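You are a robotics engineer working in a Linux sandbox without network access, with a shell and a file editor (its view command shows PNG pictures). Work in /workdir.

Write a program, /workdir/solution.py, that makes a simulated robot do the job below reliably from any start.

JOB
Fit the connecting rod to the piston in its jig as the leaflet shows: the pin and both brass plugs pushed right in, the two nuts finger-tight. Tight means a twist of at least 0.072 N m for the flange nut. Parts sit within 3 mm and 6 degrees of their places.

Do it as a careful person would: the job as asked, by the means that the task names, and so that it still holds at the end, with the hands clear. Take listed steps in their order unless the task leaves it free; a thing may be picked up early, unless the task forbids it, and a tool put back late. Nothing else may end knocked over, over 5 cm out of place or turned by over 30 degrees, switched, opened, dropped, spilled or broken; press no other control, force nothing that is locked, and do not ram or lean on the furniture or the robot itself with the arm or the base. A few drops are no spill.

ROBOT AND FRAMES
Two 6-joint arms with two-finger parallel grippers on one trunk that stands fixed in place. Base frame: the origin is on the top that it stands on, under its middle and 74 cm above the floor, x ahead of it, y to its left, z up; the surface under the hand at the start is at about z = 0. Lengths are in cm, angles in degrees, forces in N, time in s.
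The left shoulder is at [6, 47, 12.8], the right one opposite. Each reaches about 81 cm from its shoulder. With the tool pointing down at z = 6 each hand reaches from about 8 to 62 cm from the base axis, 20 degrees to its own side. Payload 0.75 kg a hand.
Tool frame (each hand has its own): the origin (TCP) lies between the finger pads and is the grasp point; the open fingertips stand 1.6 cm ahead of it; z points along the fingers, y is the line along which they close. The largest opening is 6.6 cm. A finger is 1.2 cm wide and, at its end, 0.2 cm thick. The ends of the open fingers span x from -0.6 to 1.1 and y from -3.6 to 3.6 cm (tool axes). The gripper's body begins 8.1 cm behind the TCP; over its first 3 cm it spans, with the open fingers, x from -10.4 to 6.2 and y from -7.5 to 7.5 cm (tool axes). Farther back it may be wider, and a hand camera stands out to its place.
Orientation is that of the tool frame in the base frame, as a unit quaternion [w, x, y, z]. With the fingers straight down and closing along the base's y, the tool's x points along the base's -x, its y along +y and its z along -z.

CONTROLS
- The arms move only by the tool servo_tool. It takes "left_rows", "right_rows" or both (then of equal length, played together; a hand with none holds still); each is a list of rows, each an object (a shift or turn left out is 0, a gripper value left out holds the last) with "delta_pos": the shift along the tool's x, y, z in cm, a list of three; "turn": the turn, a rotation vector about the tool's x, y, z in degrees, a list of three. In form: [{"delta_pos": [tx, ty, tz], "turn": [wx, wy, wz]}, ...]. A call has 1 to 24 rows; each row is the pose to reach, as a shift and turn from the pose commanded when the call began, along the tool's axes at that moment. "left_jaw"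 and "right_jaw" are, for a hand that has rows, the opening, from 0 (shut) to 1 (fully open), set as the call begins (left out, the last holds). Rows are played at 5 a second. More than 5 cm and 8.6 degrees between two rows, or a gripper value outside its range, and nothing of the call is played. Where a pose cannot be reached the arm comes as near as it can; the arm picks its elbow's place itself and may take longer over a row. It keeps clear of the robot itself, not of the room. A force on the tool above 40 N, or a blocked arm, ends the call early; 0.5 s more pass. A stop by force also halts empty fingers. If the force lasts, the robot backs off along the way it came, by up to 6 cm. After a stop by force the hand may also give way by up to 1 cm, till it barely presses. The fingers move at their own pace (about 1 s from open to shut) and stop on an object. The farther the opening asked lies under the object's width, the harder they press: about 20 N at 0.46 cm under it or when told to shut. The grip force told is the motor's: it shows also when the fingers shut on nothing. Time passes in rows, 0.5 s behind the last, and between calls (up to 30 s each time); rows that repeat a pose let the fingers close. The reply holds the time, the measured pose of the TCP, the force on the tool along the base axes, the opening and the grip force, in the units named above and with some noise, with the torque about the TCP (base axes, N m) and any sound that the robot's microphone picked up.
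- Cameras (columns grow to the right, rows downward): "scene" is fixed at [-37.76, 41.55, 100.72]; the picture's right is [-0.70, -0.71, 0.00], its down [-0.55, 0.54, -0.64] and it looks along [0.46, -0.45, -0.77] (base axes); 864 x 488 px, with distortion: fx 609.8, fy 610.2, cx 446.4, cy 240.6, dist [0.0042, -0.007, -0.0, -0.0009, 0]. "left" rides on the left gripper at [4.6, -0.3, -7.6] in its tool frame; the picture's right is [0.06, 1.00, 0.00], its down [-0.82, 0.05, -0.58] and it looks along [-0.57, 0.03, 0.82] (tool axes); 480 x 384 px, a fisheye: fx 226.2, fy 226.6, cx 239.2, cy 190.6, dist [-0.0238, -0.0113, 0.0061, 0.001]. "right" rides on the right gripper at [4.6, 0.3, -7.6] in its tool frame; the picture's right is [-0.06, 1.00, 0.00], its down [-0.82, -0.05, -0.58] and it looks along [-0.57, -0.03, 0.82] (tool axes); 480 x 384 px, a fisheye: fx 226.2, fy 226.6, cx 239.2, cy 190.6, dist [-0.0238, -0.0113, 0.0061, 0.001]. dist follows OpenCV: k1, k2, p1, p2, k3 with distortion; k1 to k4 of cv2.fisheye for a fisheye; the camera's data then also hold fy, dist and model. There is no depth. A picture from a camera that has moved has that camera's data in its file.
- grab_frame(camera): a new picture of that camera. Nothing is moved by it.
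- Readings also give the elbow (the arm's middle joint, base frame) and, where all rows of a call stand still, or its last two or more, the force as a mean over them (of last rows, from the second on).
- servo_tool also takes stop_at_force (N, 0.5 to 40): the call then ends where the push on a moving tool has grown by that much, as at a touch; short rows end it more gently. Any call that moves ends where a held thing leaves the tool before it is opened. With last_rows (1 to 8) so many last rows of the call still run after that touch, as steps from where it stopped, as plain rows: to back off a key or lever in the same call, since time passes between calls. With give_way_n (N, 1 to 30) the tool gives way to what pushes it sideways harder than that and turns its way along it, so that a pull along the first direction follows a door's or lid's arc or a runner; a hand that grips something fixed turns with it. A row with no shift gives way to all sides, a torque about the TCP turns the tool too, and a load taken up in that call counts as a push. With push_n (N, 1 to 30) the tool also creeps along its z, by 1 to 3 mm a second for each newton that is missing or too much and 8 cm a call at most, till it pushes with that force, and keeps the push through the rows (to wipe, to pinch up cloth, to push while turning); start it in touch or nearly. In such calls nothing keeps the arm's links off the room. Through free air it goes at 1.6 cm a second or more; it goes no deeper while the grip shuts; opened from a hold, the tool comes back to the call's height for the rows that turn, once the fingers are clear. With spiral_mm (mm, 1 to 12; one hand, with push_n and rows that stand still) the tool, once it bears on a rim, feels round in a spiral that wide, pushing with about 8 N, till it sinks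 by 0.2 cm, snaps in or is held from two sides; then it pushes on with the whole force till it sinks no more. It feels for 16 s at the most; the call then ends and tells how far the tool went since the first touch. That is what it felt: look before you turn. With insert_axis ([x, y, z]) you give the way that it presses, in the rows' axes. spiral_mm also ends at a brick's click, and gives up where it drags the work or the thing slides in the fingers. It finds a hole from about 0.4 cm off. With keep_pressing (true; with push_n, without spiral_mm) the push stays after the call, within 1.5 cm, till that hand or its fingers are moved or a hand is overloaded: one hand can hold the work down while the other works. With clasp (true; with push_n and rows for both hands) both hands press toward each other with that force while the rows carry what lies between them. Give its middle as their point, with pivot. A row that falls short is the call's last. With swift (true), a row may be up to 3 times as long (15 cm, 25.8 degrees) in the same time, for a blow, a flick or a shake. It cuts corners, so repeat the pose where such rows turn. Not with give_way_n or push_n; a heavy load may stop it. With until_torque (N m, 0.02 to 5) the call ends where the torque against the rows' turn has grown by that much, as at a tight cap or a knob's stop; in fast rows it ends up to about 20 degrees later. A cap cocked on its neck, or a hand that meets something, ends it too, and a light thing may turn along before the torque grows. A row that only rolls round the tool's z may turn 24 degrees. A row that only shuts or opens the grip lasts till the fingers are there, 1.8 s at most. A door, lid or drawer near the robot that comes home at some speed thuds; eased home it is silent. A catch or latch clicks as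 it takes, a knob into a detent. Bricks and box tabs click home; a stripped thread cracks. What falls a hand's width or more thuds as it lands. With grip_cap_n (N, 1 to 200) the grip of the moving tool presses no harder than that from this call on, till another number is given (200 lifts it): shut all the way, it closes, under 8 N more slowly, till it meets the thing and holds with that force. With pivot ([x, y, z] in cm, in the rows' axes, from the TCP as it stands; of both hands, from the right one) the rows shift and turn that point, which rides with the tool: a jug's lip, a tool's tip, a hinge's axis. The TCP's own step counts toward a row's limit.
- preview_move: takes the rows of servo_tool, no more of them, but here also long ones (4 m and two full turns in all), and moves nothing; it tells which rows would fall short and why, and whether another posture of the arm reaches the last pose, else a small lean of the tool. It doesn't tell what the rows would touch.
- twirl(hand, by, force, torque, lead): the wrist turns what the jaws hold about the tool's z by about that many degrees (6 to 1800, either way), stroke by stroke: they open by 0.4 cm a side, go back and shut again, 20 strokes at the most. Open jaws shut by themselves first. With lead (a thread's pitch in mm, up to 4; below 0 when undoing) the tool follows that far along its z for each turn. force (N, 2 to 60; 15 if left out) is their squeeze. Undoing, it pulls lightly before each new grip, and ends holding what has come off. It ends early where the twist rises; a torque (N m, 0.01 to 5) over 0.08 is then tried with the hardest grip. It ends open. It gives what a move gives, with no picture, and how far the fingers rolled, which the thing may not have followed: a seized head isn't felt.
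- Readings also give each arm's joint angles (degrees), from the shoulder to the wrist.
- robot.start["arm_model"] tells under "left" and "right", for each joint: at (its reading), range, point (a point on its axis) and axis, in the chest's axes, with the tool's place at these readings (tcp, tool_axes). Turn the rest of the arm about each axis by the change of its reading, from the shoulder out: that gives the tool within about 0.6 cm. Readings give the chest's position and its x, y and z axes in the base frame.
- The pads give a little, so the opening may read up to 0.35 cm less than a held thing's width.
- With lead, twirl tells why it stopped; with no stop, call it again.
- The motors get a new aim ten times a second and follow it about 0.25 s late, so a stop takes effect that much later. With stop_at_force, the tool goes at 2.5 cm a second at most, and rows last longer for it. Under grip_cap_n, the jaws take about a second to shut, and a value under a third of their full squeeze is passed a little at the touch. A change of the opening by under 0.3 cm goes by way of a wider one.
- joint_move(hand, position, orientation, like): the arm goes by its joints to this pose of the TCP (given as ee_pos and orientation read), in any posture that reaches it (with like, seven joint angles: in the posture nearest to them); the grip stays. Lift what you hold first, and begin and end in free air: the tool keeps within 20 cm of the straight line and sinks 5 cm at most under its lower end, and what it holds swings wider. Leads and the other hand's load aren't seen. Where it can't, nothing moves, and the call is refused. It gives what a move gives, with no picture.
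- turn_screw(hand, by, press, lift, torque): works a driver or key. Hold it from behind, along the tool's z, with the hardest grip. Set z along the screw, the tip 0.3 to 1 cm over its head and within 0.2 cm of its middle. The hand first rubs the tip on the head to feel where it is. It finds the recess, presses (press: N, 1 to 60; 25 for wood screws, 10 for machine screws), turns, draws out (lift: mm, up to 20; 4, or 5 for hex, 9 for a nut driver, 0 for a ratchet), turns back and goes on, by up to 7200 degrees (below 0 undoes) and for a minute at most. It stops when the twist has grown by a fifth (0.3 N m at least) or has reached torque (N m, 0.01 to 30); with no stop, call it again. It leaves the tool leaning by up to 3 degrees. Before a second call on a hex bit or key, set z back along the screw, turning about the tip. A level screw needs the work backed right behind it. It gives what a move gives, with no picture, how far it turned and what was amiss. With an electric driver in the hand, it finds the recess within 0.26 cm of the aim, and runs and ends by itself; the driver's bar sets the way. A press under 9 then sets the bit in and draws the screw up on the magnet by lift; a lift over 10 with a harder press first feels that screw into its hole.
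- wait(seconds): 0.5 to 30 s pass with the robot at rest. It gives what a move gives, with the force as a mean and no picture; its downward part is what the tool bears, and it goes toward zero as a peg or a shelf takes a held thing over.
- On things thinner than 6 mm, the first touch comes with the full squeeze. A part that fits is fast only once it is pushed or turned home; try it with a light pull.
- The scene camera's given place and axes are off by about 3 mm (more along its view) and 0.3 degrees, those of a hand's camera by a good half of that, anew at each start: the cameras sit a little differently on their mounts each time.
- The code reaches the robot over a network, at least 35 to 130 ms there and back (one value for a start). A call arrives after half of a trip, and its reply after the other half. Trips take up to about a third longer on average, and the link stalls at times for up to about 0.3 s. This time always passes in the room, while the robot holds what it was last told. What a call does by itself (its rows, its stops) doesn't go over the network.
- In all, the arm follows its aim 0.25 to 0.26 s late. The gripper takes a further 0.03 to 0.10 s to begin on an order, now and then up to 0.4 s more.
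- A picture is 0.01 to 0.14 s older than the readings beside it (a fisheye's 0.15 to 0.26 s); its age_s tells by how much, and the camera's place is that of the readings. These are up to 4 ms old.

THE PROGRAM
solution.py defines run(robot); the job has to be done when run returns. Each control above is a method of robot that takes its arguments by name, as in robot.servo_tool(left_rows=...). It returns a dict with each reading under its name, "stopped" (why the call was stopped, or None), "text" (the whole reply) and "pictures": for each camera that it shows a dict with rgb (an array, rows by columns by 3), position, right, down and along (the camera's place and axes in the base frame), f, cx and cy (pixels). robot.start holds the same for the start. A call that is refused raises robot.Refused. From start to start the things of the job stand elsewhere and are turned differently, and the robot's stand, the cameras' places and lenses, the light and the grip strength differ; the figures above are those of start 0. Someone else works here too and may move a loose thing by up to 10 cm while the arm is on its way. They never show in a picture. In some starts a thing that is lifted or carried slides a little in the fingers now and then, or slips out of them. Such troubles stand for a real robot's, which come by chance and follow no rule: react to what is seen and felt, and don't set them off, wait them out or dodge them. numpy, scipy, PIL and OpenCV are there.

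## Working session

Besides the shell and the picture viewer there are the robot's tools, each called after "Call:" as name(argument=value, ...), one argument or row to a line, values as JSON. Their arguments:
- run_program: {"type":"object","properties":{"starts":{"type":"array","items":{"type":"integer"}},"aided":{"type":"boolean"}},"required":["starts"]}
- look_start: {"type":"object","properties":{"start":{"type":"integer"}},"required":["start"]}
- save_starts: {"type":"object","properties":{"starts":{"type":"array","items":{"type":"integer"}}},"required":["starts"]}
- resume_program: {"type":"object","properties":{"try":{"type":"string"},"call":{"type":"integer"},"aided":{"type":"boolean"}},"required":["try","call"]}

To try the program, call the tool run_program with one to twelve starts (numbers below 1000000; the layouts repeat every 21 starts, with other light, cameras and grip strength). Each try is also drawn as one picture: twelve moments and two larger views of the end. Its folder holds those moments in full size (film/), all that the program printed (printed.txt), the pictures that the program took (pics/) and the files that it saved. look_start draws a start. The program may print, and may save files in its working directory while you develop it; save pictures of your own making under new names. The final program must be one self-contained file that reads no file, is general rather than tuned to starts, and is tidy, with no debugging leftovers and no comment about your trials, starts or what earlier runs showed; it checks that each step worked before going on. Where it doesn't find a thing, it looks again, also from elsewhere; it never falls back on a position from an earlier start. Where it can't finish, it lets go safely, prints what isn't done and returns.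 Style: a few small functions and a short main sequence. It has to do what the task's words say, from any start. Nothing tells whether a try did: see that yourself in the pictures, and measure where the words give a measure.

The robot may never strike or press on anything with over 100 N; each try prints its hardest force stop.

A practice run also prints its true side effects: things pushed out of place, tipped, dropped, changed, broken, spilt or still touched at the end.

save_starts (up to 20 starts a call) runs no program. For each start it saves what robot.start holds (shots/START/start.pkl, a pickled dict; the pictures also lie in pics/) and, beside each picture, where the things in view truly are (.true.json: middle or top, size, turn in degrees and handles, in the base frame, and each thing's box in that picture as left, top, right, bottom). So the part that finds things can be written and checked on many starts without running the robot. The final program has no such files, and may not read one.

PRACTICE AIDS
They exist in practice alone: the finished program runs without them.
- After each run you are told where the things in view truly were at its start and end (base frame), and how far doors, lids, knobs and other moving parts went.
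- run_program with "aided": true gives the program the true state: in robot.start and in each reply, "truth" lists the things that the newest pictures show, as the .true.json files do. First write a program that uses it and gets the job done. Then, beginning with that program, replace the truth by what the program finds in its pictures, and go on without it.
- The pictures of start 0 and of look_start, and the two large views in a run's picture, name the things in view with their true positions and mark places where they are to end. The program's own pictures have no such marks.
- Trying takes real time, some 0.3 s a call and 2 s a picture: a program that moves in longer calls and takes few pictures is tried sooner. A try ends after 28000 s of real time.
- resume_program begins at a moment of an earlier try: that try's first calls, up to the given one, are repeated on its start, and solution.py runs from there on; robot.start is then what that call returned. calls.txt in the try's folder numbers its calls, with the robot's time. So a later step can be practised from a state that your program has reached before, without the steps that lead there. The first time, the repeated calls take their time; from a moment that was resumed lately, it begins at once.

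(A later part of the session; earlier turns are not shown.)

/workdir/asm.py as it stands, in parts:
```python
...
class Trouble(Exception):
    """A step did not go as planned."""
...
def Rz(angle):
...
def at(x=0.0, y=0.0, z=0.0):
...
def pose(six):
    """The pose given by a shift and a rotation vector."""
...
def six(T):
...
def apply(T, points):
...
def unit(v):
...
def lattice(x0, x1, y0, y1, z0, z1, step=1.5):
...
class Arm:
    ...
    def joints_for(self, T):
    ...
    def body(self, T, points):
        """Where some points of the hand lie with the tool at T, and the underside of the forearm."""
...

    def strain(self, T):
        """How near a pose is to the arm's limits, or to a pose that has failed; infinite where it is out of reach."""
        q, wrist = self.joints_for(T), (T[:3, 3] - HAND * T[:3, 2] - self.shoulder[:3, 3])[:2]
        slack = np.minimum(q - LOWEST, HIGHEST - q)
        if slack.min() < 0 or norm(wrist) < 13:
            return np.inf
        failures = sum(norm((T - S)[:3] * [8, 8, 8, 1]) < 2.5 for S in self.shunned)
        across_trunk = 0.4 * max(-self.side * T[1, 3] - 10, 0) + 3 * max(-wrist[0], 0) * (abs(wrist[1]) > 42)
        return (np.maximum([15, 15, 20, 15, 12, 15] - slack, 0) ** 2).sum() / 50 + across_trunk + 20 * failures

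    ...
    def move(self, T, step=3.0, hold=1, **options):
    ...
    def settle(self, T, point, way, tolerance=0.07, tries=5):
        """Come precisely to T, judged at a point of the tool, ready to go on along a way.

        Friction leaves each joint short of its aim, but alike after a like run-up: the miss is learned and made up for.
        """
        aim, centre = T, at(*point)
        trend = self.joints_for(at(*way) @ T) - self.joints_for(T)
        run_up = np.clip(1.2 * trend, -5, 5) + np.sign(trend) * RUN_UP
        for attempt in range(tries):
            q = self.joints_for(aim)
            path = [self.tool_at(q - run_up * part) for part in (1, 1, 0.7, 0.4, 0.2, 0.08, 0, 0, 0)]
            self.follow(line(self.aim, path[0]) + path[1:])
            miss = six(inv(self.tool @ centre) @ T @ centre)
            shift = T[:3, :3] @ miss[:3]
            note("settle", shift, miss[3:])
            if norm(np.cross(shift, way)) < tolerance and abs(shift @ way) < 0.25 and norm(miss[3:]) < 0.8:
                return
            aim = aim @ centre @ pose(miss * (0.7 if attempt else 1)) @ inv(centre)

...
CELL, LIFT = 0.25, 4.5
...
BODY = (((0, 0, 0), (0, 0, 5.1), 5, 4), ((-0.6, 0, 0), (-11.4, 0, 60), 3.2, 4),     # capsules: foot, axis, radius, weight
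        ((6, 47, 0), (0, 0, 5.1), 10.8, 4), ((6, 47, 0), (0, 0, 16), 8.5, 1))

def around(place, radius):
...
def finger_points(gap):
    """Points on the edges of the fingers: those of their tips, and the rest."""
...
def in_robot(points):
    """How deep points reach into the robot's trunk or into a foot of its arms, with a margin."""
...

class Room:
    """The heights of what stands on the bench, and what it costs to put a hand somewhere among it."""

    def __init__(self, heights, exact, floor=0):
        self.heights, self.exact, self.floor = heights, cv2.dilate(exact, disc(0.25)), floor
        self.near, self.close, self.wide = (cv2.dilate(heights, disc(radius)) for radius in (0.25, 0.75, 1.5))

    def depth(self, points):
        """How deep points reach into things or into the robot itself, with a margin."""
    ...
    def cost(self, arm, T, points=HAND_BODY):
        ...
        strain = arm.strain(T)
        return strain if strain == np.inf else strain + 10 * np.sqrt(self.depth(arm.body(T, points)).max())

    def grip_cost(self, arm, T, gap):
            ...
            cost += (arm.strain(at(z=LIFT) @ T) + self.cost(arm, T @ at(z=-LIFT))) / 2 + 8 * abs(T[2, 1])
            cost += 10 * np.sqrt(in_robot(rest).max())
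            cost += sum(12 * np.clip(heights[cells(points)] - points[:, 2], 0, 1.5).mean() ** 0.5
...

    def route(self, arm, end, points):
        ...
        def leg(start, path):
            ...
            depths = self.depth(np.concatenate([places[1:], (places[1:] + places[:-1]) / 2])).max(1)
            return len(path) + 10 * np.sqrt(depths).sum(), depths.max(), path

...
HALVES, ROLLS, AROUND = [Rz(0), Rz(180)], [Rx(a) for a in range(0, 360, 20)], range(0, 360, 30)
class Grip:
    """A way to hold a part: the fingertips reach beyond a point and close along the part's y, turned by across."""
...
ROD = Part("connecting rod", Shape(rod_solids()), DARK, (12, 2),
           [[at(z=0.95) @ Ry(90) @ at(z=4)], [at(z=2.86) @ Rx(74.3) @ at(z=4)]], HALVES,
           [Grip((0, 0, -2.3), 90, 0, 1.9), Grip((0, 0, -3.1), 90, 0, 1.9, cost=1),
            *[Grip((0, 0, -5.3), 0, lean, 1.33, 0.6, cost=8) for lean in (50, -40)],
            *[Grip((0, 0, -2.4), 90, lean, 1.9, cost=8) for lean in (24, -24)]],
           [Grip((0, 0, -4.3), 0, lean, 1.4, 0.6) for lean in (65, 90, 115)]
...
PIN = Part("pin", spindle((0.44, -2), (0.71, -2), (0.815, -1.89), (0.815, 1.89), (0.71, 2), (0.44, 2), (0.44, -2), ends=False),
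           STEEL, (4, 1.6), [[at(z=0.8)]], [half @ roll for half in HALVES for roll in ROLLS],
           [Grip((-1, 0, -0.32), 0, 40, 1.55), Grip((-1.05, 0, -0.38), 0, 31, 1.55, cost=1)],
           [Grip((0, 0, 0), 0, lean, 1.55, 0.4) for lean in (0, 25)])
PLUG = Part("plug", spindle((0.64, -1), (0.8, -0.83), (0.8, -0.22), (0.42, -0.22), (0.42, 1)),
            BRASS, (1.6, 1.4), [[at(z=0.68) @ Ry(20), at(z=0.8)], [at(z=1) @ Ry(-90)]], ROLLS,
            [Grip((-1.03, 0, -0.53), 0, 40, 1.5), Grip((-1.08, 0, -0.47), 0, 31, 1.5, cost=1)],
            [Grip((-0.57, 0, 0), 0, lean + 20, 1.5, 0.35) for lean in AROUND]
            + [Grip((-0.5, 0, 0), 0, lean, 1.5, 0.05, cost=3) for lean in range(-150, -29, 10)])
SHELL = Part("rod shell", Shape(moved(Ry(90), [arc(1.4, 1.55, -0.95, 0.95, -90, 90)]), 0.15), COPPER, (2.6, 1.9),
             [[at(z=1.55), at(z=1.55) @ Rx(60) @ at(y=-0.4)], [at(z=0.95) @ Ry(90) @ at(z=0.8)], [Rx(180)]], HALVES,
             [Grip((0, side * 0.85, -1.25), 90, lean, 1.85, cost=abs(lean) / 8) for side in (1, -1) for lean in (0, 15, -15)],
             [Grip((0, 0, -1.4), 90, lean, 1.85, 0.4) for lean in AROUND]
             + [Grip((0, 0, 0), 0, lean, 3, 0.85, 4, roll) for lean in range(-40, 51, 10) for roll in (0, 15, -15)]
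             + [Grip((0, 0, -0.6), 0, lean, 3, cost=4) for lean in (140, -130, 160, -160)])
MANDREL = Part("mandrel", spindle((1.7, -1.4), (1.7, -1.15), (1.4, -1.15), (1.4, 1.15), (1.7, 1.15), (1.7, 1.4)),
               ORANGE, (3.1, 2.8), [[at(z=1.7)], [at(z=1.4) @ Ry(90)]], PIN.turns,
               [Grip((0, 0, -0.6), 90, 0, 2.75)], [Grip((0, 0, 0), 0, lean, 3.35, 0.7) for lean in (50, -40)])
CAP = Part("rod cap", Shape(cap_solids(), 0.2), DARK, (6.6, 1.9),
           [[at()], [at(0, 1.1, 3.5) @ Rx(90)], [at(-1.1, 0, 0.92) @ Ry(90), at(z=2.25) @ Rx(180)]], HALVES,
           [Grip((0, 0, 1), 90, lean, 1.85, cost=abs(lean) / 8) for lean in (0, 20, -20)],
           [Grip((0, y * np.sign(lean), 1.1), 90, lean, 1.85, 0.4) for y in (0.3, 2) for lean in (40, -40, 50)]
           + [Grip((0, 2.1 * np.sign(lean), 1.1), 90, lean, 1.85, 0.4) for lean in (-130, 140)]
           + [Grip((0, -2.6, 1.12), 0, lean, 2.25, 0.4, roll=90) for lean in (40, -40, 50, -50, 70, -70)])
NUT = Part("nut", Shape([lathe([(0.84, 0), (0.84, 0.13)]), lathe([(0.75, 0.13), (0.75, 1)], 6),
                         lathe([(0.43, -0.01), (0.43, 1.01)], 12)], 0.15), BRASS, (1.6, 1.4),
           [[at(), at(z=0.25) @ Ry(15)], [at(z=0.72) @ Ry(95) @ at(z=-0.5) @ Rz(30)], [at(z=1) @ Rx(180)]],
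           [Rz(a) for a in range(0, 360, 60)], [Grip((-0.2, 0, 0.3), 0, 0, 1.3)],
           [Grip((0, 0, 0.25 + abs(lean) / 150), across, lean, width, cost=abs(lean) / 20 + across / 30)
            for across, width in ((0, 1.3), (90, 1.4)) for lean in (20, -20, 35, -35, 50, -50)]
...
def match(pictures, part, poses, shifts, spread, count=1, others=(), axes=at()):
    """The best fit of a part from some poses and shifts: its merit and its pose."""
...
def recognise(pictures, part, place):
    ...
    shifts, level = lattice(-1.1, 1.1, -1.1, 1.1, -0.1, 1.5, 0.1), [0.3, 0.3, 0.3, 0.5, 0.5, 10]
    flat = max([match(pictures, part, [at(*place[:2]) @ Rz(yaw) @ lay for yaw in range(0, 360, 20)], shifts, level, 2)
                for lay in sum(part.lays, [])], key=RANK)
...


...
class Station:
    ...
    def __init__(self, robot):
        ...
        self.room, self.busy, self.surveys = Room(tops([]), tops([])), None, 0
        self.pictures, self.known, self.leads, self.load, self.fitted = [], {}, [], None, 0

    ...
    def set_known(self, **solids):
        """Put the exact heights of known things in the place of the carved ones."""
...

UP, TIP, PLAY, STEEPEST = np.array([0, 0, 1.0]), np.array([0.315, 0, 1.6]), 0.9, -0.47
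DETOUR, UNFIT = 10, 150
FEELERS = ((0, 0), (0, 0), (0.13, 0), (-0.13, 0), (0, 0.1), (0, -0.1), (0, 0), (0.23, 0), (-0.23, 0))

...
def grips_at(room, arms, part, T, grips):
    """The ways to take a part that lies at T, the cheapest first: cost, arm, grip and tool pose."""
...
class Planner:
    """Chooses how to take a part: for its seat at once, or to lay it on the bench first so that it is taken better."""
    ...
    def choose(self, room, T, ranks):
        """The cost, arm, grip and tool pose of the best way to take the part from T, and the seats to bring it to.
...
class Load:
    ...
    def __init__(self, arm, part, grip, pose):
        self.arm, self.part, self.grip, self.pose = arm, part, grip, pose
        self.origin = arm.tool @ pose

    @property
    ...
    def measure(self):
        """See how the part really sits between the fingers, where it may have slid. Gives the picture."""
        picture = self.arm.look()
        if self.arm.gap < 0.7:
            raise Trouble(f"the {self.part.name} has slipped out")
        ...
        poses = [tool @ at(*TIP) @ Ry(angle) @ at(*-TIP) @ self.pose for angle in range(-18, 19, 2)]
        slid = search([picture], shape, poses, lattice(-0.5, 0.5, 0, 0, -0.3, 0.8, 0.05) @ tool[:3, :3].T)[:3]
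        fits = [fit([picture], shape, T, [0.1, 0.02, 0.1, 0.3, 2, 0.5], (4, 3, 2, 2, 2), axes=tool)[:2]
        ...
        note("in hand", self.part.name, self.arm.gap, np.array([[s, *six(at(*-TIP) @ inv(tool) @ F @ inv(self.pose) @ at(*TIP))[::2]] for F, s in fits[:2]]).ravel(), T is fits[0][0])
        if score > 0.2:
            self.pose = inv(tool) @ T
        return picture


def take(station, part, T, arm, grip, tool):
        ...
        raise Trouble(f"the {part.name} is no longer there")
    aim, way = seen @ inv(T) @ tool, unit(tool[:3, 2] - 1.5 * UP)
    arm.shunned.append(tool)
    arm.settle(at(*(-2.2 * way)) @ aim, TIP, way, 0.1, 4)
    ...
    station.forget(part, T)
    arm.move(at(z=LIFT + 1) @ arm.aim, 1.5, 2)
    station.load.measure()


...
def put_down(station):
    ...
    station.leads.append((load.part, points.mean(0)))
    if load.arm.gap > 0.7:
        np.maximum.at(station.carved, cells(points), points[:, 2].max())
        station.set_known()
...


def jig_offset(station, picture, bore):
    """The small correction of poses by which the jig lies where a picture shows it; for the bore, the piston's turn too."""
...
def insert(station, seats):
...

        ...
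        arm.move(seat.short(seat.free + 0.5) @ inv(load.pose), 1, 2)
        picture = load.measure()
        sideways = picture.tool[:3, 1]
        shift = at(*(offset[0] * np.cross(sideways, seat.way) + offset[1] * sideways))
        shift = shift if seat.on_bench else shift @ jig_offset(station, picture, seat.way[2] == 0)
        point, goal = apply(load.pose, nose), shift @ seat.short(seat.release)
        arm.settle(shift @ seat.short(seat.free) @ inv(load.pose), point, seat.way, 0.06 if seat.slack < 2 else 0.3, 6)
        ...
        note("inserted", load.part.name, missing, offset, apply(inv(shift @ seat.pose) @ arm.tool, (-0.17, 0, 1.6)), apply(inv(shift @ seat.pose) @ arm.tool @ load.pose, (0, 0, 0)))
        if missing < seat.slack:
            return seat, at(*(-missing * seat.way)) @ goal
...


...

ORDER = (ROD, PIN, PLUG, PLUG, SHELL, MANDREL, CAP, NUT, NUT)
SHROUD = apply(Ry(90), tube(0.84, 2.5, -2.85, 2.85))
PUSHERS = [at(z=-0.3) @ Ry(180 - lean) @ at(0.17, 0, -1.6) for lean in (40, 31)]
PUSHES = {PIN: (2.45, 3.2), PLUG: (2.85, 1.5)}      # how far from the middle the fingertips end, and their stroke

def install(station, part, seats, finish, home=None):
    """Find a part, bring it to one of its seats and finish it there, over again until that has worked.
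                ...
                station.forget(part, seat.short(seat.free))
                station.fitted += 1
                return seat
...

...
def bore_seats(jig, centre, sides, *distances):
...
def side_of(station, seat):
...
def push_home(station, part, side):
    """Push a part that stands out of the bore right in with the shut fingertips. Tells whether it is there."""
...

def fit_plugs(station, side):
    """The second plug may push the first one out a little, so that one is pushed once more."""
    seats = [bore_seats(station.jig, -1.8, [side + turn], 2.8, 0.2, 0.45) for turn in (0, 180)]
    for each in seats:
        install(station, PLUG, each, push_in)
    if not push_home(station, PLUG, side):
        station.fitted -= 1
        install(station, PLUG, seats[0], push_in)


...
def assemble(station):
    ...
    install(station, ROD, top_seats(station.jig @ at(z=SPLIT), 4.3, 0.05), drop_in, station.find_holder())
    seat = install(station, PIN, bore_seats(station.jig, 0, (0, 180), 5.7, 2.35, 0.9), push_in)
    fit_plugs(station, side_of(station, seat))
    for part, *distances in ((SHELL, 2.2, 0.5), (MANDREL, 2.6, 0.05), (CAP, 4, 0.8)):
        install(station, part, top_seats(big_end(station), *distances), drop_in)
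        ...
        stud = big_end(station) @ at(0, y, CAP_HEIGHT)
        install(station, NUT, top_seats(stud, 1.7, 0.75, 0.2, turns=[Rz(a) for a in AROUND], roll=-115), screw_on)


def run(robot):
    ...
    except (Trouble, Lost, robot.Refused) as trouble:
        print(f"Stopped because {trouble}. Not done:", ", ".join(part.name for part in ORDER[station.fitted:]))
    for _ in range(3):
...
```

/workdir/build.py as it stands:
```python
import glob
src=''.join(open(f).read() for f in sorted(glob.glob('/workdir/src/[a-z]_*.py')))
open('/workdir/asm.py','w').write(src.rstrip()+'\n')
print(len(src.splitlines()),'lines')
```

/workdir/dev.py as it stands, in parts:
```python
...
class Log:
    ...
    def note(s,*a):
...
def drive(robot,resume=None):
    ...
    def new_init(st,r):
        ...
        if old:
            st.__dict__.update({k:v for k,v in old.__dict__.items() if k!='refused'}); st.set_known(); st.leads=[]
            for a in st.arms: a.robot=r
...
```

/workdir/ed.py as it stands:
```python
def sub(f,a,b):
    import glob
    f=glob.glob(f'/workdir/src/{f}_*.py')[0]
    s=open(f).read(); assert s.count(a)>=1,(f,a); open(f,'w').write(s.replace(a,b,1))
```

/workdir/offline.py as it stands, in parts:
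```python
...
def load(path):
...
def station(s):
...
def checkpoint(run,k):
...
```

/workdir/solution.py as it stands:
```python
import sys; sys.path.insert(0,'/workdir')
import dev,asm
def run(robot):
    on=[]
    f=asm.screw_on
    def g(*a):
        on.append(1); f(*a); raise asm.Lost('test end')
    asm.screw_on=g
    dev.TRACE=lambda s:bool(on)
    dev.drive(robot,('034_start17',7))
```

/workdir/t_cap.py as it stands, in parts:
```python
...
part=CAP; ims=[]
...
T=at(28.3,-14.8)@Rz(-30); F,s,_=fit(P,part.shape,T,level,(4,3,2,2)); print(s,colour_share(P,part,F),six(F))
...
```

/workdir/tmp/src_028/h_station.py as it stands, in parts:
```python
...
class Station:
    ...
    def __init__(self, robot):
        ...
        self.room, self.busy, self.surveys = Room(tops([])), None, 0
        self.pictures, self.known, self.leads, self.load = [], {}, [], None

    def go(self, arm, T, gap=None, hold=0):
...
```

```bash
cd /workdir && cat > p1.py <<'E'
from ed import sub
# recognition
sub('g','''    flat = max([match(pictures, part, [at(*place[:2]) @ Rz(yaw) @ lay for yaw in range(0, 360, 20)], shifts, level, 2)''',
'''    yaws = np.arange(0, 360, min(20, 60 / part.size[0]))
    flat = max([match(pictures, part, [at(*place[:2]) @ Rz(yaw) @ lay for yaw in yaws], shifts, level, 2)''')
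# plug grips
sub('g','[Grip((-1.03, 0, -0.53), 0, 40, 1.5), Grip((-1.08, 0, -0.47), 0, 31, 1.5, cost=1)]','[Grip((-0.99, 0, -0.53), 0, 40, 1.5), Grip((-1.04, 0, -0.47), 0, 31, 1.5, cost=1)]')
sub('g','''0.05, cost=3) for lean in range(-150, -29, 10)])''','''0.05, cost=3) for lean in range(-150, -29, 10)]
            + [Grip((0.5, 0, 0), 0, lean, 0.8, 0.1, cost=5) for lean in (0, -10, -20, -160, -170, 180)])''')
# robot's body
sub('f','((6, 47, 0), (0, 0, 5.1), 10.8, 4)','((6, 47, 4), (0, 0, 2), 11.2, 4)')
sub('f','''        return strain if strain == np.inf else strain + 10 * np.sqrt(self.depth(arm.body(T, points)).max())''',
'''        return strain if strain == np.inf else strain + penalty(self.depth(arm.body(T, points)).max())''')
sub('f','''            cost += 10 * np.sqrt(in_robot(rest).max())''','''            cost += penalty(max(in_robot(tips).max(), in_robot(rest).max()))''')
sub('f','''class Room:''','''def penalty(depth):
    return 10 * np.sqrt(depth) + 10 * np.maximum(depth - 0.3, 0)


class Room:''')
sub('f','10 * np.sqrt(depths).sum()','penalty(depths).sum()')
# arm
sub('d','''            note("settle", shift, miss[3:])
''','''            note("settle", shift, miss[3:])
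            if shift[2] < -1.1:
                raise Trouble(f"the {self.name} arm rests on something")
''')
sub('d','''    def strain(self, T):''','''    def outward(self, T):
        """A level step away from the arm's own foot: 1 long for a pose close to it, 0 for one clear of it."""
        offset = (T - self.shoulder)[:3, 3] * [1, 1, 0]
        return unit(offset) * np.clip((15.5 - norm(offset)) / 2, 0, 1)

    def strain(self, T):''')
# take
sub('j','''    aim, way = seen @ inv(T) @ tool, unit(tool[:3, 2] - 1.5 * UP)
''','''    aim, outward = seen @ inv(T) @ tool, arm.outward(T)
    way = unit(tool[:3, 2] - 1.5 * (1 - norm(outward)) * UP)
''')
sub('j','arm.move(at(z=LIFT + 1) @ arm.aim, 1.5, 2)','arm.move(at(*((LIFT + 1) * UP + 3 * outward)) @ arm.aim, 1.5, 2)')
sub('j','UP, TIP, PLAY, STEEPEST = np.array([0, 0, 1.0]), np.array([0.315, 0, 1.6]), 0.9, -0.47','UP, TIP = np.array([0, 0, 1.0]), np.array([0.315, 0, 1.6])\nPLAY, EMPTY, STEEPEST = 0.9, 0.45, -0.47')
sub('j','if self.arm.gap < 0.7:','if self.arm.gap < EMPTY:')
sub('j','''    if load.arm.gap > 0.7:
        np.max''','''    if load.arm.gap > EMPTY:
        np.max''')
sub('j','''    if load.arm.gap > 0.7:
        seats''','''    if load.arm.gap > EMPTY:
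        seats''')
sub('j','lattice(-0.5, 0.5, 0, 0, -0.3, 0.8, 0.05)','lattice(-1.1, 1.1, 0, 0, -0.5, 1, 0.08)')
sub('j','''        self.origin = arm.tool @ pose
''','''        self.origin, self.sure = arm.tool @ pose, False
''')
sub('j','''        if score > 0.2:
            self.pose = inv(tool) @ T
''','''        self.sure = score > 0.3
        if self.sure:
            self.pose = inv(tool) @ T
''')
sub('j','''        picture = load.measure()
        sideways = picture.tool[:3, 1]
        shift = at(*(offset[0] * np.cross(sideways, seat.way) + offset[1] * sideways))
        shift = shift if seat.on_bench else shift @ jig_offset(station, picture, seat.way[2] == 0)
''','''        picture, bore = load.measure(), seat.way[2] == 0
        if not (load.sure or seat.on_bench):
            raise Trouble(f"the {load.part.name} is not seen well in the fingers")
        sideways = picture.tool[:3, 1]
        shift = at(*(offset[0] * np.cross(seat.way, sideways) + offset[1] * sideways + bore * SAG * UP))
        shift = shift if seat.on_bench else shift @ jig_offset(station, picture, bore)
''')
sub('j','DETOUR, UNFIT = 10, 150','DETOUR, UNFIT, SAG = 10, 150, 0.06')
sub('j','((0, 0), (0, 0), (0.13, 0), (-0.13, 0), (0, 0.1), (0, -0.1), (0, 0), (0.23, 0), (-0.23, 0))','((0, 0), (0.1, 0), (-0.1, 0), (0, 0.1), (0, -0.1), (0, 0), (0.2, 0), (-0.2, 0), (0, 0))')
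sub('j','if missing < seat.slack:','if missing < seat.slack * (1 + attempt / 16):')
# steps
sub('k','PLUG: (2.85, 1.5)','PLUG: (2.92, 1.5)')
sub('k','''ORDER = (ROD, PIN, PLUG, PLUG, SHELL, MANDREL, CAP, NUT, NUT)
''','')
sub('k','station.fitted += 1','station.unfitted.remove(part)')
sub('k','ORDER[station.fitted:]','station.unfitted')
sub('h','''self.pictures, self.known, self.leads, self.load, self.fitted = [], {}, [], None, 0''','''self.pictures, self.known, self.leads, self.load = [], {}, [], None
        self.unfitted = [ROD, PIN, PLUG, PLUG, SHELL, MANDREL, CAP, NUT, NUT]''')
sub('k','''def fit_plugs(station, side):
    """The second plug may push the first one out a little, so that one is pushed once more."""
    seats = [bore_seats(station.jig, -1.8, [side + turn], 2.8, 0.2, 0.45) for turn in (0, 180)]
    for each in seats:
        install(station, PLUG, each, push_in)
    if not push_home(station, PLUG, side):
        station.fitted -= 1
        install(station, PLUG, seats[0], push_in)
''','''def fit_plug(station, side):
    install(station, PLUG, bore_seats(station.jig, -1.8, [side], 2.8, 0.2, 0.3), push_in)


def secure_plug(station, side):
    """Push a plug home once more, or fit it anew if it has fallen out: the other plug and the rod may work it loose."""
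    station.unfitted.append(PLUG)
    if push_home(station, PLUG, side):
        station.unfitted.remove(PLUG)
    else:
        fit_plug(station, side)
''')
sub('k','''    seat = install(station, PIN, bore_seats(station.jig, 0, (0, 180), 5.7, 2.35, 0.9), push_in)
    fit_plugs(station, side_of(station, seat))
''','''    side = side_of(station, install(station, PIN, bore_seats(station.jig, 0, (0, 180), 5.7, 2.35, 0.8), push_in))
    fit_plug(station, side)
    fit_plug(station, side + 180)
    secure_plug(station, side)
''')
sub('k','''1.7, 0.75, 0.2, turns=[Rz(a) for a in AROUND], roll=-115), screw_on)
''','''1.7, 0.75, 0.18, turns=[Rz(a) for a in AROUND], roll=-115), screw_on)
    secure_plug(station, side + 180)
    secure_plug(station, side)
''')
E
python p1.py && python build.py && python - <<'E'
s=open('/workdir/dev.py').read()
s=s.replace("st.set_known(); st.leads=[]","st.set_known(); st.leads=[]; st.unfitted=[ROD,PIN,PLUG,PLUG,SHELL,MANDREL,CAP,NUT,NUT][len(olddone):]")
open('/workdir/dev.py','w').write(s)
E
cat > t_near.py <<'E'
from offline import *
import asm
for run,P in(('034_start19',[4.38,35.45,0.75,18.89,13.46,-107.87]),('034_start13',[3.92,34.82,0.71,8.6,18.56,-49.24])):
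    st=checkpoint(run,3); T=pose(P); seats=bore_seats(st.jig,-1.8,[0],2.8,.2,.3)
    room=Room(np.where(around(T[:3,3],3),0,st.heights),st.exact,0)
    G=PLUG.grips+PLUG.spare
    for c,arm,g,tool in grips_at(room,st.arms,PLUG,T,G)[:8]:
        tips,rest=finger_points(2.4); print(run,round(c,1),G.index(g),g.width,round(np.degrees(np.arccos(-tool[2,2]))),round(tool[2,0],2),round(tool[2,1],2),arm.joints_for(tool),in_robot(apply(tool,tips)).max().round(2),apply(tool,tips)[:,2].min().round(2))
    t=time.time(); c,arm,g,tool,goals=Planner(st,PLUG,seats).choose(room,T,2); print(c,G.index(g),six(goals[0].pose),time.time()-t)
E
python t_near.py; python t_cap.py | head -4
```

```text
1614 lines
034_start19 0.0 13 1.5 30 0.5 -0.0 [-103.67   -4.01  147.16    3.48   66.81    7.48] 0.0 0.09
034_start19 23.2 27 0.8 20 0.34 -0.0 [-102.97  -11.07  150.47    2.81   60.56    8.57] 0.0 0.11
034_start19 24.1 31 0.8 36 -0.49 0.32 [ -86.19    1.31  143.69   -6.92   70.64 -150.23] 0.0 0.15
034_start19 26.3 14 1.5 53 -0.74 -0.32 [-118.46   14.03  137.98   10.7    80.98  166.05] 0.89 0.11
034_start19 26.9 30 0.8 44 -0.62 0.32 [ -89.48    9.21  138.68   -4.83   76.63 -153.04] 0.0 0.18
034_start19 37.8 8 1.5 44 -0.62 0.32 [ -88.76    7.42  140.95   -4.31   76.18 -152.6 ] 1.9 0.36
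034_start19 53.2 14 1.5 53 -0.74 0.32 [ -91.74   15.3   135.75   -2.67   82.62 -154.69] 0.65 0.57
034_start19 65.2 32 0.8 28 -0.34 0.32 [ -82.2    -6.7   148.91   -9.64   64.95 -146.19] 0.0 0.12
10.001423849441494 13 [ 39.     6.     0.68 -10.47  18.13  59.37] 0.19077277183532715
034_start13 35.1 30 0.8 40 -0.64 0.0 [-71.93   2.75 144.58 -19.72  71.79 165.09] 0.19 0.15
034_start13 65.9 31 0.8 30 -0.5 0.0 [-75.25  -6.08 149.16 -18.44  65.74 160.85] 1.77 0.21
034_start13 67.7 14 1.5 53 -0.74 -0.32 [-82.85  14.87 136.27 -14.33  82.71 148.46] 0.88 0.07
034_start13 78.2 8 1.5 40 -0.64 0.0 [-73.09   0.87 146.67 -20.51  71.41 164.52] 3.7 0.32
034_start13 85.4 14 1.5 50 -0.76 0.0 [-70.35   9.63 141.8  -21.04  77.87 167.68] 2.04 0.48
034_start13 115.7 27 0.8 20 0.34 -0.0 [-79.14 -13.47 152.97 -15.86  59.27 -24.63] 1.71 0.07
034_start13 151.1 7 1.5 22 -0.18 -0.32 [-106.69  -11.85  151.22   -0.9    63.08  123.3 ] 4.63 0.06
034_start13 193.1 2 1.5 19 0.02 0.32 [-114.54  -15.8   154.06    6.01   59.79  -67.39] 4.43 0.1
48.34599505286183 30 [  4.   -15.     0.8  155.88  90.     0.  ] 1.0484731197357178
[28.3, -14.8] 0.23 [ 27.88 -14.51  -0.06   0.17  -0.14 155.44] -114.56152819406014
[28.3, -14.8] 0.103 [ 28.43 -13.97   3.48  88.6  -19.24 -18.85] -176.01705014422316
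[28.3, -14.8] 0.18 [  29.21  -15.4     1.28 -107.11   34.5   106.74] -125.63807901821642
[28.3, -14.8] 0.229 [ 28.36 -14.8    2.2  171.38 -54.91   0.06] -125.52886718773634
```

```bash
cd /workdir && cp tmp/driver.py solution.py && cat solution.py && wc -l asm.py src/*.py && cat dev.py && cat build.py && cat lg.sh && ls runs | tail -20
```

```text
import sys; sys.path.insert(0,'/workdir')
from dev import drive
def run(robot): drive(robot)
  1614 asm.py
    93 src/a_geometry.py
   140 src/b_shapes.py
   199 src/c_pictures.py
   167 src/d_arm.py
    53 src/e_calibration.py
   196 src/f_bench.py
   105 src/g_parts.py
   133 src/h_station.py
    86 src/i_finding.py
   228 src/j_handling.py
   214 src/k_steps.py
  3228 total
import sys; sys.path.insert(0,'/workdir')
import os; os.environ['OMP_NUM_THREADS']=os.environ['OPENBLAS_NUM_THREADS']='1'
import asm,pickle,time,traceback
from asm import *
np.set_printoptions(precision=2,suppress=True,linewidth=250)
NAMES={'connecting rod':'connecting rod','pin':'gudgeon pin','plug':'pin plug','rod shell':'rod shell','mandrel':'setting mandrel','rod cap':'rod cap','nut':'flange nut'}
TRACE=None
class Log:
    """wraps the robot: counts calls, logs to log.txt"""
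    def __init__(s,robot,first=0):
        s.r=robot; s.start=robot.start; s.n=first; s.f=open('log.txt','w',buffering=1); s.Refused=robot.Refused; s.t=0; s.truth={}; s.fresh={}; s.station=None; s.npic=0; s.keep=[]; s.shots=[]; s.kf=open('keep.pkl','wb')
        asm.note=s.note; s.see(robot.start)
    def note(s,*a):
        a=list(a)
        if a[0] in('in hand','examine','last look','pushed','believed','inserted') and s.fresh:
            a+=['TRUE',s.tell(NAMES[a[1]])]
            if a[0]=='pushed': a+=[s.tell('gudgeon pin'),s.tell('piston')]
        if a[0]=='jig offset' and s.station.load and s.fresh:
            l=s.station.load; m=apply(l.arm.tool@l.pose,(l.part.shape.points.max(0)+l.part.shape.points.min(0))/2)+s.offset()-a[2]
            t=[t['centre'] for t in s.fresh.get(NAMES[l.part.name],[])]
            if t: a+=['ERR',min([m-x for x in t],key=norm)]
        if a[0]=='piston': a+=[s.tell('piston')]
        if a[0] in('in hand','pushed','examine','last look'): s.keep.append((s.n,a[0],a[1],s.shots[-(2 if a[0]=='examine' else 1):],s.station.load and s.station.load.pose,s.fresh)); pickle.dump(s.keep[-1],s.kf); s.keep.pop(); s.kf.flush()
        print(f'[{s.n} {s.t:.0f}s]',*[round(float(x),2) if isinstance(x,(float,np.floating)) else x for x in a],file=s.f)
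    def offset(s): return np.r_[np.array(s.truth['piston'][0]['centre'][:2])-s.station.jig[:2,3],0]
    def tell(s,n): return [(t['centre'],t['yaw'],t['tilt']) for t in s.fresh.get(n,[])]
    def see(s,r):
        if r.get('truth'):
            d={}
            for t in r['truth']: d.setdefault(t['name'],[]).append(t)
            s.truth.update(d); s.fresh=d
    def __getattr__(s,k):
        if k.startswith('__'): raise AttributeError(k)
        def call(**kw):
            s.n+=1
            try: r=getattr(s.r,k)(**kw)
            except s.Refused as e: s.note('!! REFUSED',str(e)[:300]); raise
            s.t=r.get('time_s',s.t); s.see(r)
            if k=='grab_frame' and s.station and kw['camera']!='scene':
                a=s.station.arms[kw['camera']=='right']; s.shots=s.shots[-2:]+[(a.name,a.joints,a.gap,r['pictures'][a.name])]
            if k!='grab_frame':
                ex=[l[:200] for l in r['text'].split('\n') if not l.strip().startswith(('left_','right_','chest','time_s','stops so')) and 'joints allow' not in l]
                ex=[l for l in ex if 'stops so far' not in l]
                if ex or r['stopped']: s.note('!!',k,ex)
                if TRACE and TRACE(s):
                    s.n+=1; s.fresh={}; s.see(s.r.grab_frame(camera='scene')); a=s.station.busy
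                    print('   trace',*[f"{n[-4:]} {t['centre']} {t['yaw']}" for n in('pin plug','gudgeon pin','connecting rod','piston') for t in s.fresh.get(n,[])],a and r[a.name+'_force'],a and r[a.name+'_torque'],file=s.f)
            return r
        return call
    def show(s,*names):
        s.fresh={}; s.grab_frame(camera='scene')
        for n in names: s.note('TRUTH',n,s.tell(n))
def state(a): return f"{a.name} p{a.tool[:3,3]} aim{a.aim[:3,3]-a.tool[:3,3]} gap {a.gap} grip {a.reply[a.name+'_grip_force']} F{a.reply.get(a.name+'_mean force',a.reply[a.name+'_force'])} T{a.reply[a.name+'_torque']}"
def drive(robot,resume=None):
    """Runs asm.run with logging and a checkpoint after each part; resume=(run folder, number of parts done)"""
    log=Log(robot); done=[]; install=asm.install; init=Station.__init__; old=None
    if resume:
        n,old,olddone=pickle.load(open(f'/workdir/runs/{resume[0]}/cp{resume[1]}.pkl','rb')); log.n=n
    def new_init(st,r):
        init(st,r); log.station=st
        if old:
            st.__dict__.update({k:v for k,v in old.__dict__.items() if k!='refused'}); st.set_known(); st.leads=[]; st.unfitted=[ROD,PIN,PLUG,PLUG,SHELL,MANDREL,CAP,NUT,NUT][len(olddone):]
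            for a in st.arms: a.robot=r
    Station.__init__=new_init
    if old:
        real={k:getattr(Station,k) for k in('survey','calibrate','find_holder')}
        for k in real: setattr(Station,k,lambda st:old.holder_pose)
    def checkpoint(st):
        keep=st.refused,st.room; st.refused=st.room=None
        for a in st.arms: a.robot=None
        pickle.dump((log.n,st,done),open(f'cp{len(done)}.pkl','wb')); st.refused,st.room=keep
        for a in st.arms: a.robot=log
        log.note('CHECKPOINT',len(done),'cpu',time.process_time())
    def new_install(st,part,*a,**k):
        if old and len(done)<len(olddone): done.append(olddone[len(done)]); return done[-1]
        if old:
            for key,f in real.items(): setattr(Station,key,f)
        if not done: st.holder_pose=a[2] if len(a)>2 else None; log.note('cal',[x.error for x in st.arms],six(st.jig)); checkpoint(st)
        log.note('=== STEP',part.name); T=install(st,part,*a,**k); done.append(T); checkpoint(st); return T
    asm.install=new_install
    big=asm.big_end
    asm.big_end=lambda st: st.jig if old and len(done)<len(olddone) else big(st)
    push=asm.push_home
    asm.push_home=lambda *a: True if old and len(done)<len(olddone) else push(*a)
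    try: asm.run(log)
    except BaseException: log.note('CRASH',traceback.format_exc()); raise
    log.note('END')
import glob
src=''.join(open(f).read() for f in sorted(glob.glob('/workdir/src/[a-z]_*.py')))
open('/workdir/asm.py','w').write(src.rstrip()+'\n')
print(len(src.splitlines()),'lines')
#!/bin/bash
# lg.sh RUN [extra filter] : compact log
grep -vE "sighting|route [0-9]+ 0.0 0.0|spot pin [0-9.]+ 0\.[01][0-9]? 0 |look for|views [a-z]+ \[[0-9. ]{0,16}\]|settle|holder|advance|hover${2:+|$2}" runs/$1/log.txt | cut -c1-${W:-220} | sed -E 's/ +/ /g; s/connecting rod/rod/'
029_start6
029_start7
029_start8
029_start9
030_start2
031_start2
032_start2
033_start3
034_start10
034_start11
034_start12
034_start13
034_start14
034_start15
034_start16
034_start17
034_start18
034_start19
035_start19
036_start17
```

```bash
cd /workdir && cat src/k_steps.py
```

```text
# ---------------------------------------------------------------- the steps

SHROUD = apply(Ry(90), tube(0.84, 2.5, -2.85, 2.85))
PUSHERS = [at(z=-0.3) @ Ry(180 - lean) @ at(0.17, 0, -1.6) for lean in (40, 31)]
PUSHES = {PIN: (2.45, 3.2), PLUG: (2.92, 1.5)}      # how far from the middle the fingertips end, and their stroke


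def install(station, part, seats, finish, home=None):
    """Find a part, bring it to one of its seats and finish it there, over again until that has worked.

    Its home is a pose at which to look for it first. Gives the seat.
    """
    sources = [] if home is None else [home]
    for _ in range(14):
        try:
            if station.load:
                lay_aside(station)
            T, pictures = find(station, part, sources)
            room = station.room_about(pictures, part, T)
            cost, arm, grip, tool, goals = Planner(station, part, seats).choose(room, T, len(part.lays))
            note("choose", part.name, cost, arm and (arm.name, (part.grips + part.spare).index(grip), goals[0].on_bench and six(goals[0].pose)))
            if not arm:
                raise Trouble(f"the {part.name} is out of reach")
            take(station, part, T, arm, grip, tool)
            seat, reached = insert(station, goals)
            if seat.on_bench:
                put_down(station)
            else:
                sources = [seat.pose] if seat.way[2] else []
                station.leads.append((part, seat.short(seat.free)[:3, 3]))
                finish(station, part, seat, reached)
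                station.forget(part, seat.short(seat.free))
                station.unfitted.remove(part)
                return seat
        except (Trouble, station.refused) as trouble:
            note("TROUBLE", part.name, trouble)
    raise Lost(f"the {part.name} could not be fitted")


def drop_in(station, part, seat, _):
    """Let a part go and see that it sits in its place."""
    let_go(station, station.load.arm, station.load.grip.width + PLAY)
    merit, T, _ = examine(station, part, seat.pose)
    miss = six(inv(seat.pose) @ T)
    if merit > FAINT:
        station.set_known(**{part.name: moved(T, part.shape.solids)})
    if merit < FAINT or norm(miss[:3]) > 0.4 or norm(miss[4:]) > 8:
        raise Trouble(f"the {part.name} does not sit right")


def bore_seats(jig, centre, sides, *distances):
    poses = [(jig @ Rz(side) @ at(centre, 0, BORE) @ Rx(roll), roll) for side in sides for roll in (0, 20, -20, 40, -40)]
    return [Seat(T, jig[:3, 0] * round(T[:3, 0] @ jig[:3, 0]), *distances, cost=abs(roll) / 8) for T, roll in poses]


def side_of(station, seat):
    return 180 * (seat.way @ station.jig[:3, 0] < 0)


def push_home(station, part, side):
    """Push a part that stands out of the bore right in with the shut fingertips. Tells whether it is there."""
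    (depth, stroke), tail = PUSHES[part], part.shape.points[:, 0].min()
    seats, pushes = bore_seats(station.jig, -depth, [side], stroke, 0), 0
    for _ in range(6):
        _, seat, arm, hold = min([(*best_seat(station, arm, hold, seats), arm, hold)
                                  for arm, hold in product(station.arms, PUSHERS)], key=RANK)
        with suppress(Trouble):
            picture = station.look(arm, seat.pose @ hold @ at(z=-LIFT))
            goal = jig_offset(station, picture, True) @ seat.pose
            merit, T = match([picture], part, [goal @ at(-tail)], np.outer(np.linspace(-2, 0.7, 55), seat.way),
                             [0.2, 0.02, 0.02, 0.1, 0.1, 0.1], 1, [apply(goal @ at(depth), SHROUD)], goal)
            end = depth - apply(inv(goal) @ T, (tail, 0, 0))[0]
            note("pushed", part.name, pushes, merit, end)
            if pushes and (merit < FAINT or end < 3 + pushes / 10):
                return merit > FAINT
            arm.grip(0)
            arm.settle(goal @ at(-stroke) @ hold, TIP, seat.way, 0.1, 4)
            start = arm.aim
            arm.advance(goal @ hold, TIP, seat.way)
            pushes += 1
            arm.move(start, 1)
    raise Lost(f"the {part.name} sticks in the bore")


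def push_in(station, part, seat, _):
    """Let a part go in the bore and push it home."""
    let_go(station, station.load.arm, 2.6)
    if not push_home(station, part, side_of(station, seat)):
        raise Trouble(f"the {part.name} has not stayed in the bore")


def fit_plug(station, side):
    install(station, PLUG, bore_seats(station.jig, -1.8, [side], 2.8, 0.2, 0.3), push_in)


def secure_plug(station, side):
    """Push a plug home once more, or fit it anew if it has fallen out: the other plug and the rod may work it loose."""
    station.unfitted.append(PLUG)
    if push_home(station, PLUG, side):
        station.unfitted.remove(PLUG)
    else:
        fit_plug(station, side)


def top_seats(T, *distances, turns=HALVES, roll=None):
    return [Seat(T @ turn, -UP, *distances, roll=roll) for turn in turns]


def big_end(station):
    """Where the big end of the rod stands now: the jig's pockets leave it some play along the pin."""
    place = station.jig @ at(z=SPLIT)
    with suppress(Trouble):
        merit, T, _ = examine(station, ROD, place)
        if merit > FAINT:
            miss = inv(place) @ T
            place = place @ at(np.clip(miss[0, 3], -0.3, 0.3)) @ Rz(heading(miss[:, 0]))
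    station.set_known(**{ROD.name: moved(place, ROD.shape.solids)})
    return place


def hover(arm, target):
    """Bring the fingertips to a height and about over a point."""
    for _ in range(5):
        miss = target - apply(arm.tool, (0, 0, 1.6))
        note("hover", miss)
        if abs(miss[2]) < 0.12 and norm(miss[:2]) < 0.25:
            break
        arm.move(at(*(miss * [0.5, 0.5, 0.8])) @ arm.aim, 0.5)


def run_down(arm, foot, height):
    """Turn the held nut stroke by stroke, from a height over its foot, till it stops."""
    while True:
        start = arm.joints[5]
        stopped = arm.roll(125 - start, until_torque=0.07)
        height -= PITCH * (arm.joints[5] - start) / 360
        note("stroke", start, arm.joints[5] - start, stopped, height, apply(arm.tool, (0, 0, 1.6)) - foot, arm.gap)
        slipped = arm.gap < 0.9
        arm.grip(2.4)
        if slipped or height < (0.3 if stopped else -0.3) or abs(arm.joints[5] - start) < 10:
            return
        arm.roll(-60 * ((arm.joints[5] + 135) // 60))
        hover(arm, foot + UP * (max(height, 0) + 0.45))
        arm.grip(0)


def tighten(arm, foot):
    """Take the nut in the middle of the pads and turn it about its axis. Tells whether it has held against that."""
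    arm.move(at(z=2) @ arm.aim, 1)
    tool = at(*(foot + 0.42 * UP)) @ Rz(heading(arm.tool[:, 0]) + 180 + 60 * (arm.joints[5] > 60)) @ DOWN @ at(*-TIP)
    arm.move(at(z=2) @ tool)
    arm.settle(at(z=1) @ tool, TIP, -UP, 0.1, 3)
    arm.advance(tool, TIP, -UP)
    arm.grip(0)
    start, gap, before = arm.joints[5], arm.gap, arm.reply[arm.name + "_torque"]
    stopped = arm.follow([arm.aim @ at(*TIP) @ Rz(angle) @ at(*-TIP) for angle in np.linspace(1.5, 33, 22)], until_torque=0.11)
    note("tightened", stopped, arm.joints[5] - start, gap, arm.gap, before, arm.reply[arm.name + "_torque"])
    return 0.9 < gap < 1.6 and (stopped or arm.gap > gap + 0.08)


def screw_on(station, part, seat, reached):
    """Run a nut down its stud, tighten it and see that it is down."""
    arm, station.load = station.load.arm, None
    foot, height = np.r_[apply(arm.tool, (0.115, 0, 1.6))[:2], reached[2, 3] - seat.release], seat.release
    start = arm.aim
    for attempt in range(4):
        tight = False
        with suppress(Trouble):
            if attempt:
                station.go(arm, at(z=3) @ start, 2.4)
                hover(arm, foot + UP * (height + 0.45))
                arm.grip(0)
            run_down(arm, foot, height)
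            tight = tighten(arm, foot)
        let_go(station, arm, 2.6)
        merit, T, _ = examine(station, part, at(*seat.pose[:3, 3]) @ Rz(heading(arm.tool[:, 0]) + 180))
        miss = T[:3, 3] - seat.pose[:3, 3]
        if merit < DOUBTFUL or norm(miss[:2]) > 0.4:
            raise Trouble("the nut has not stayed on its stud")
        if tight and miss[2] < 0.2:
            return
        height = max(miss[2], 0)
    raise Lost("the nut does not come tight")


def assemble(station):
    station.survey()
    station.calibrate()
    install(station, ROD, top_seats(station.jig @ at(z=SPLIT), 4.3, 0.05), drop_in, station.find_holder())
    side = side_of(station, install(station, PIN, bore_seats(station.jig, 0, (0, 180), 5.7, 2.35, 0.8), push_in))
    fit_plug(station, side)
    fit_plug(station, side + 180)
    secure_plug(station, side)
    for part, *distances in ((SHELL, 2.2, 0.5), (MANDREL, 2.6, 0.05), (CAP, 4, 0.8)):
        install(station, part, top_seats(big_end(station), *distances), drop_in)
    for y in (STUD_Y, -STUD_Y):
        stud = big_end(station) @ at(0, y, CAP_HEIGHT)
        install(station, NUT, top_seats(stud, 1.7, 0.75, 0.18, turns=[Rz(a) for a in AROUND], roll=-115), screw_on)
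    secure_plug(station, side + 180)
    secure_plug(station, side)


def run(robot):
    station = Station(robot)
    try:
        assemble(station)
    except (Trouble, Lost, robot.Refused) as trouble:
        print(f"Stopped because {trouble}. Not done:", ", ".join(part.name for part in station.unfitted))
    for _ in range(3):
        with suppress(Trouble, robot.Refused):
            if station.load:
                lay_aside(station)
            if station.busy:
                station.park(station.busy)
```

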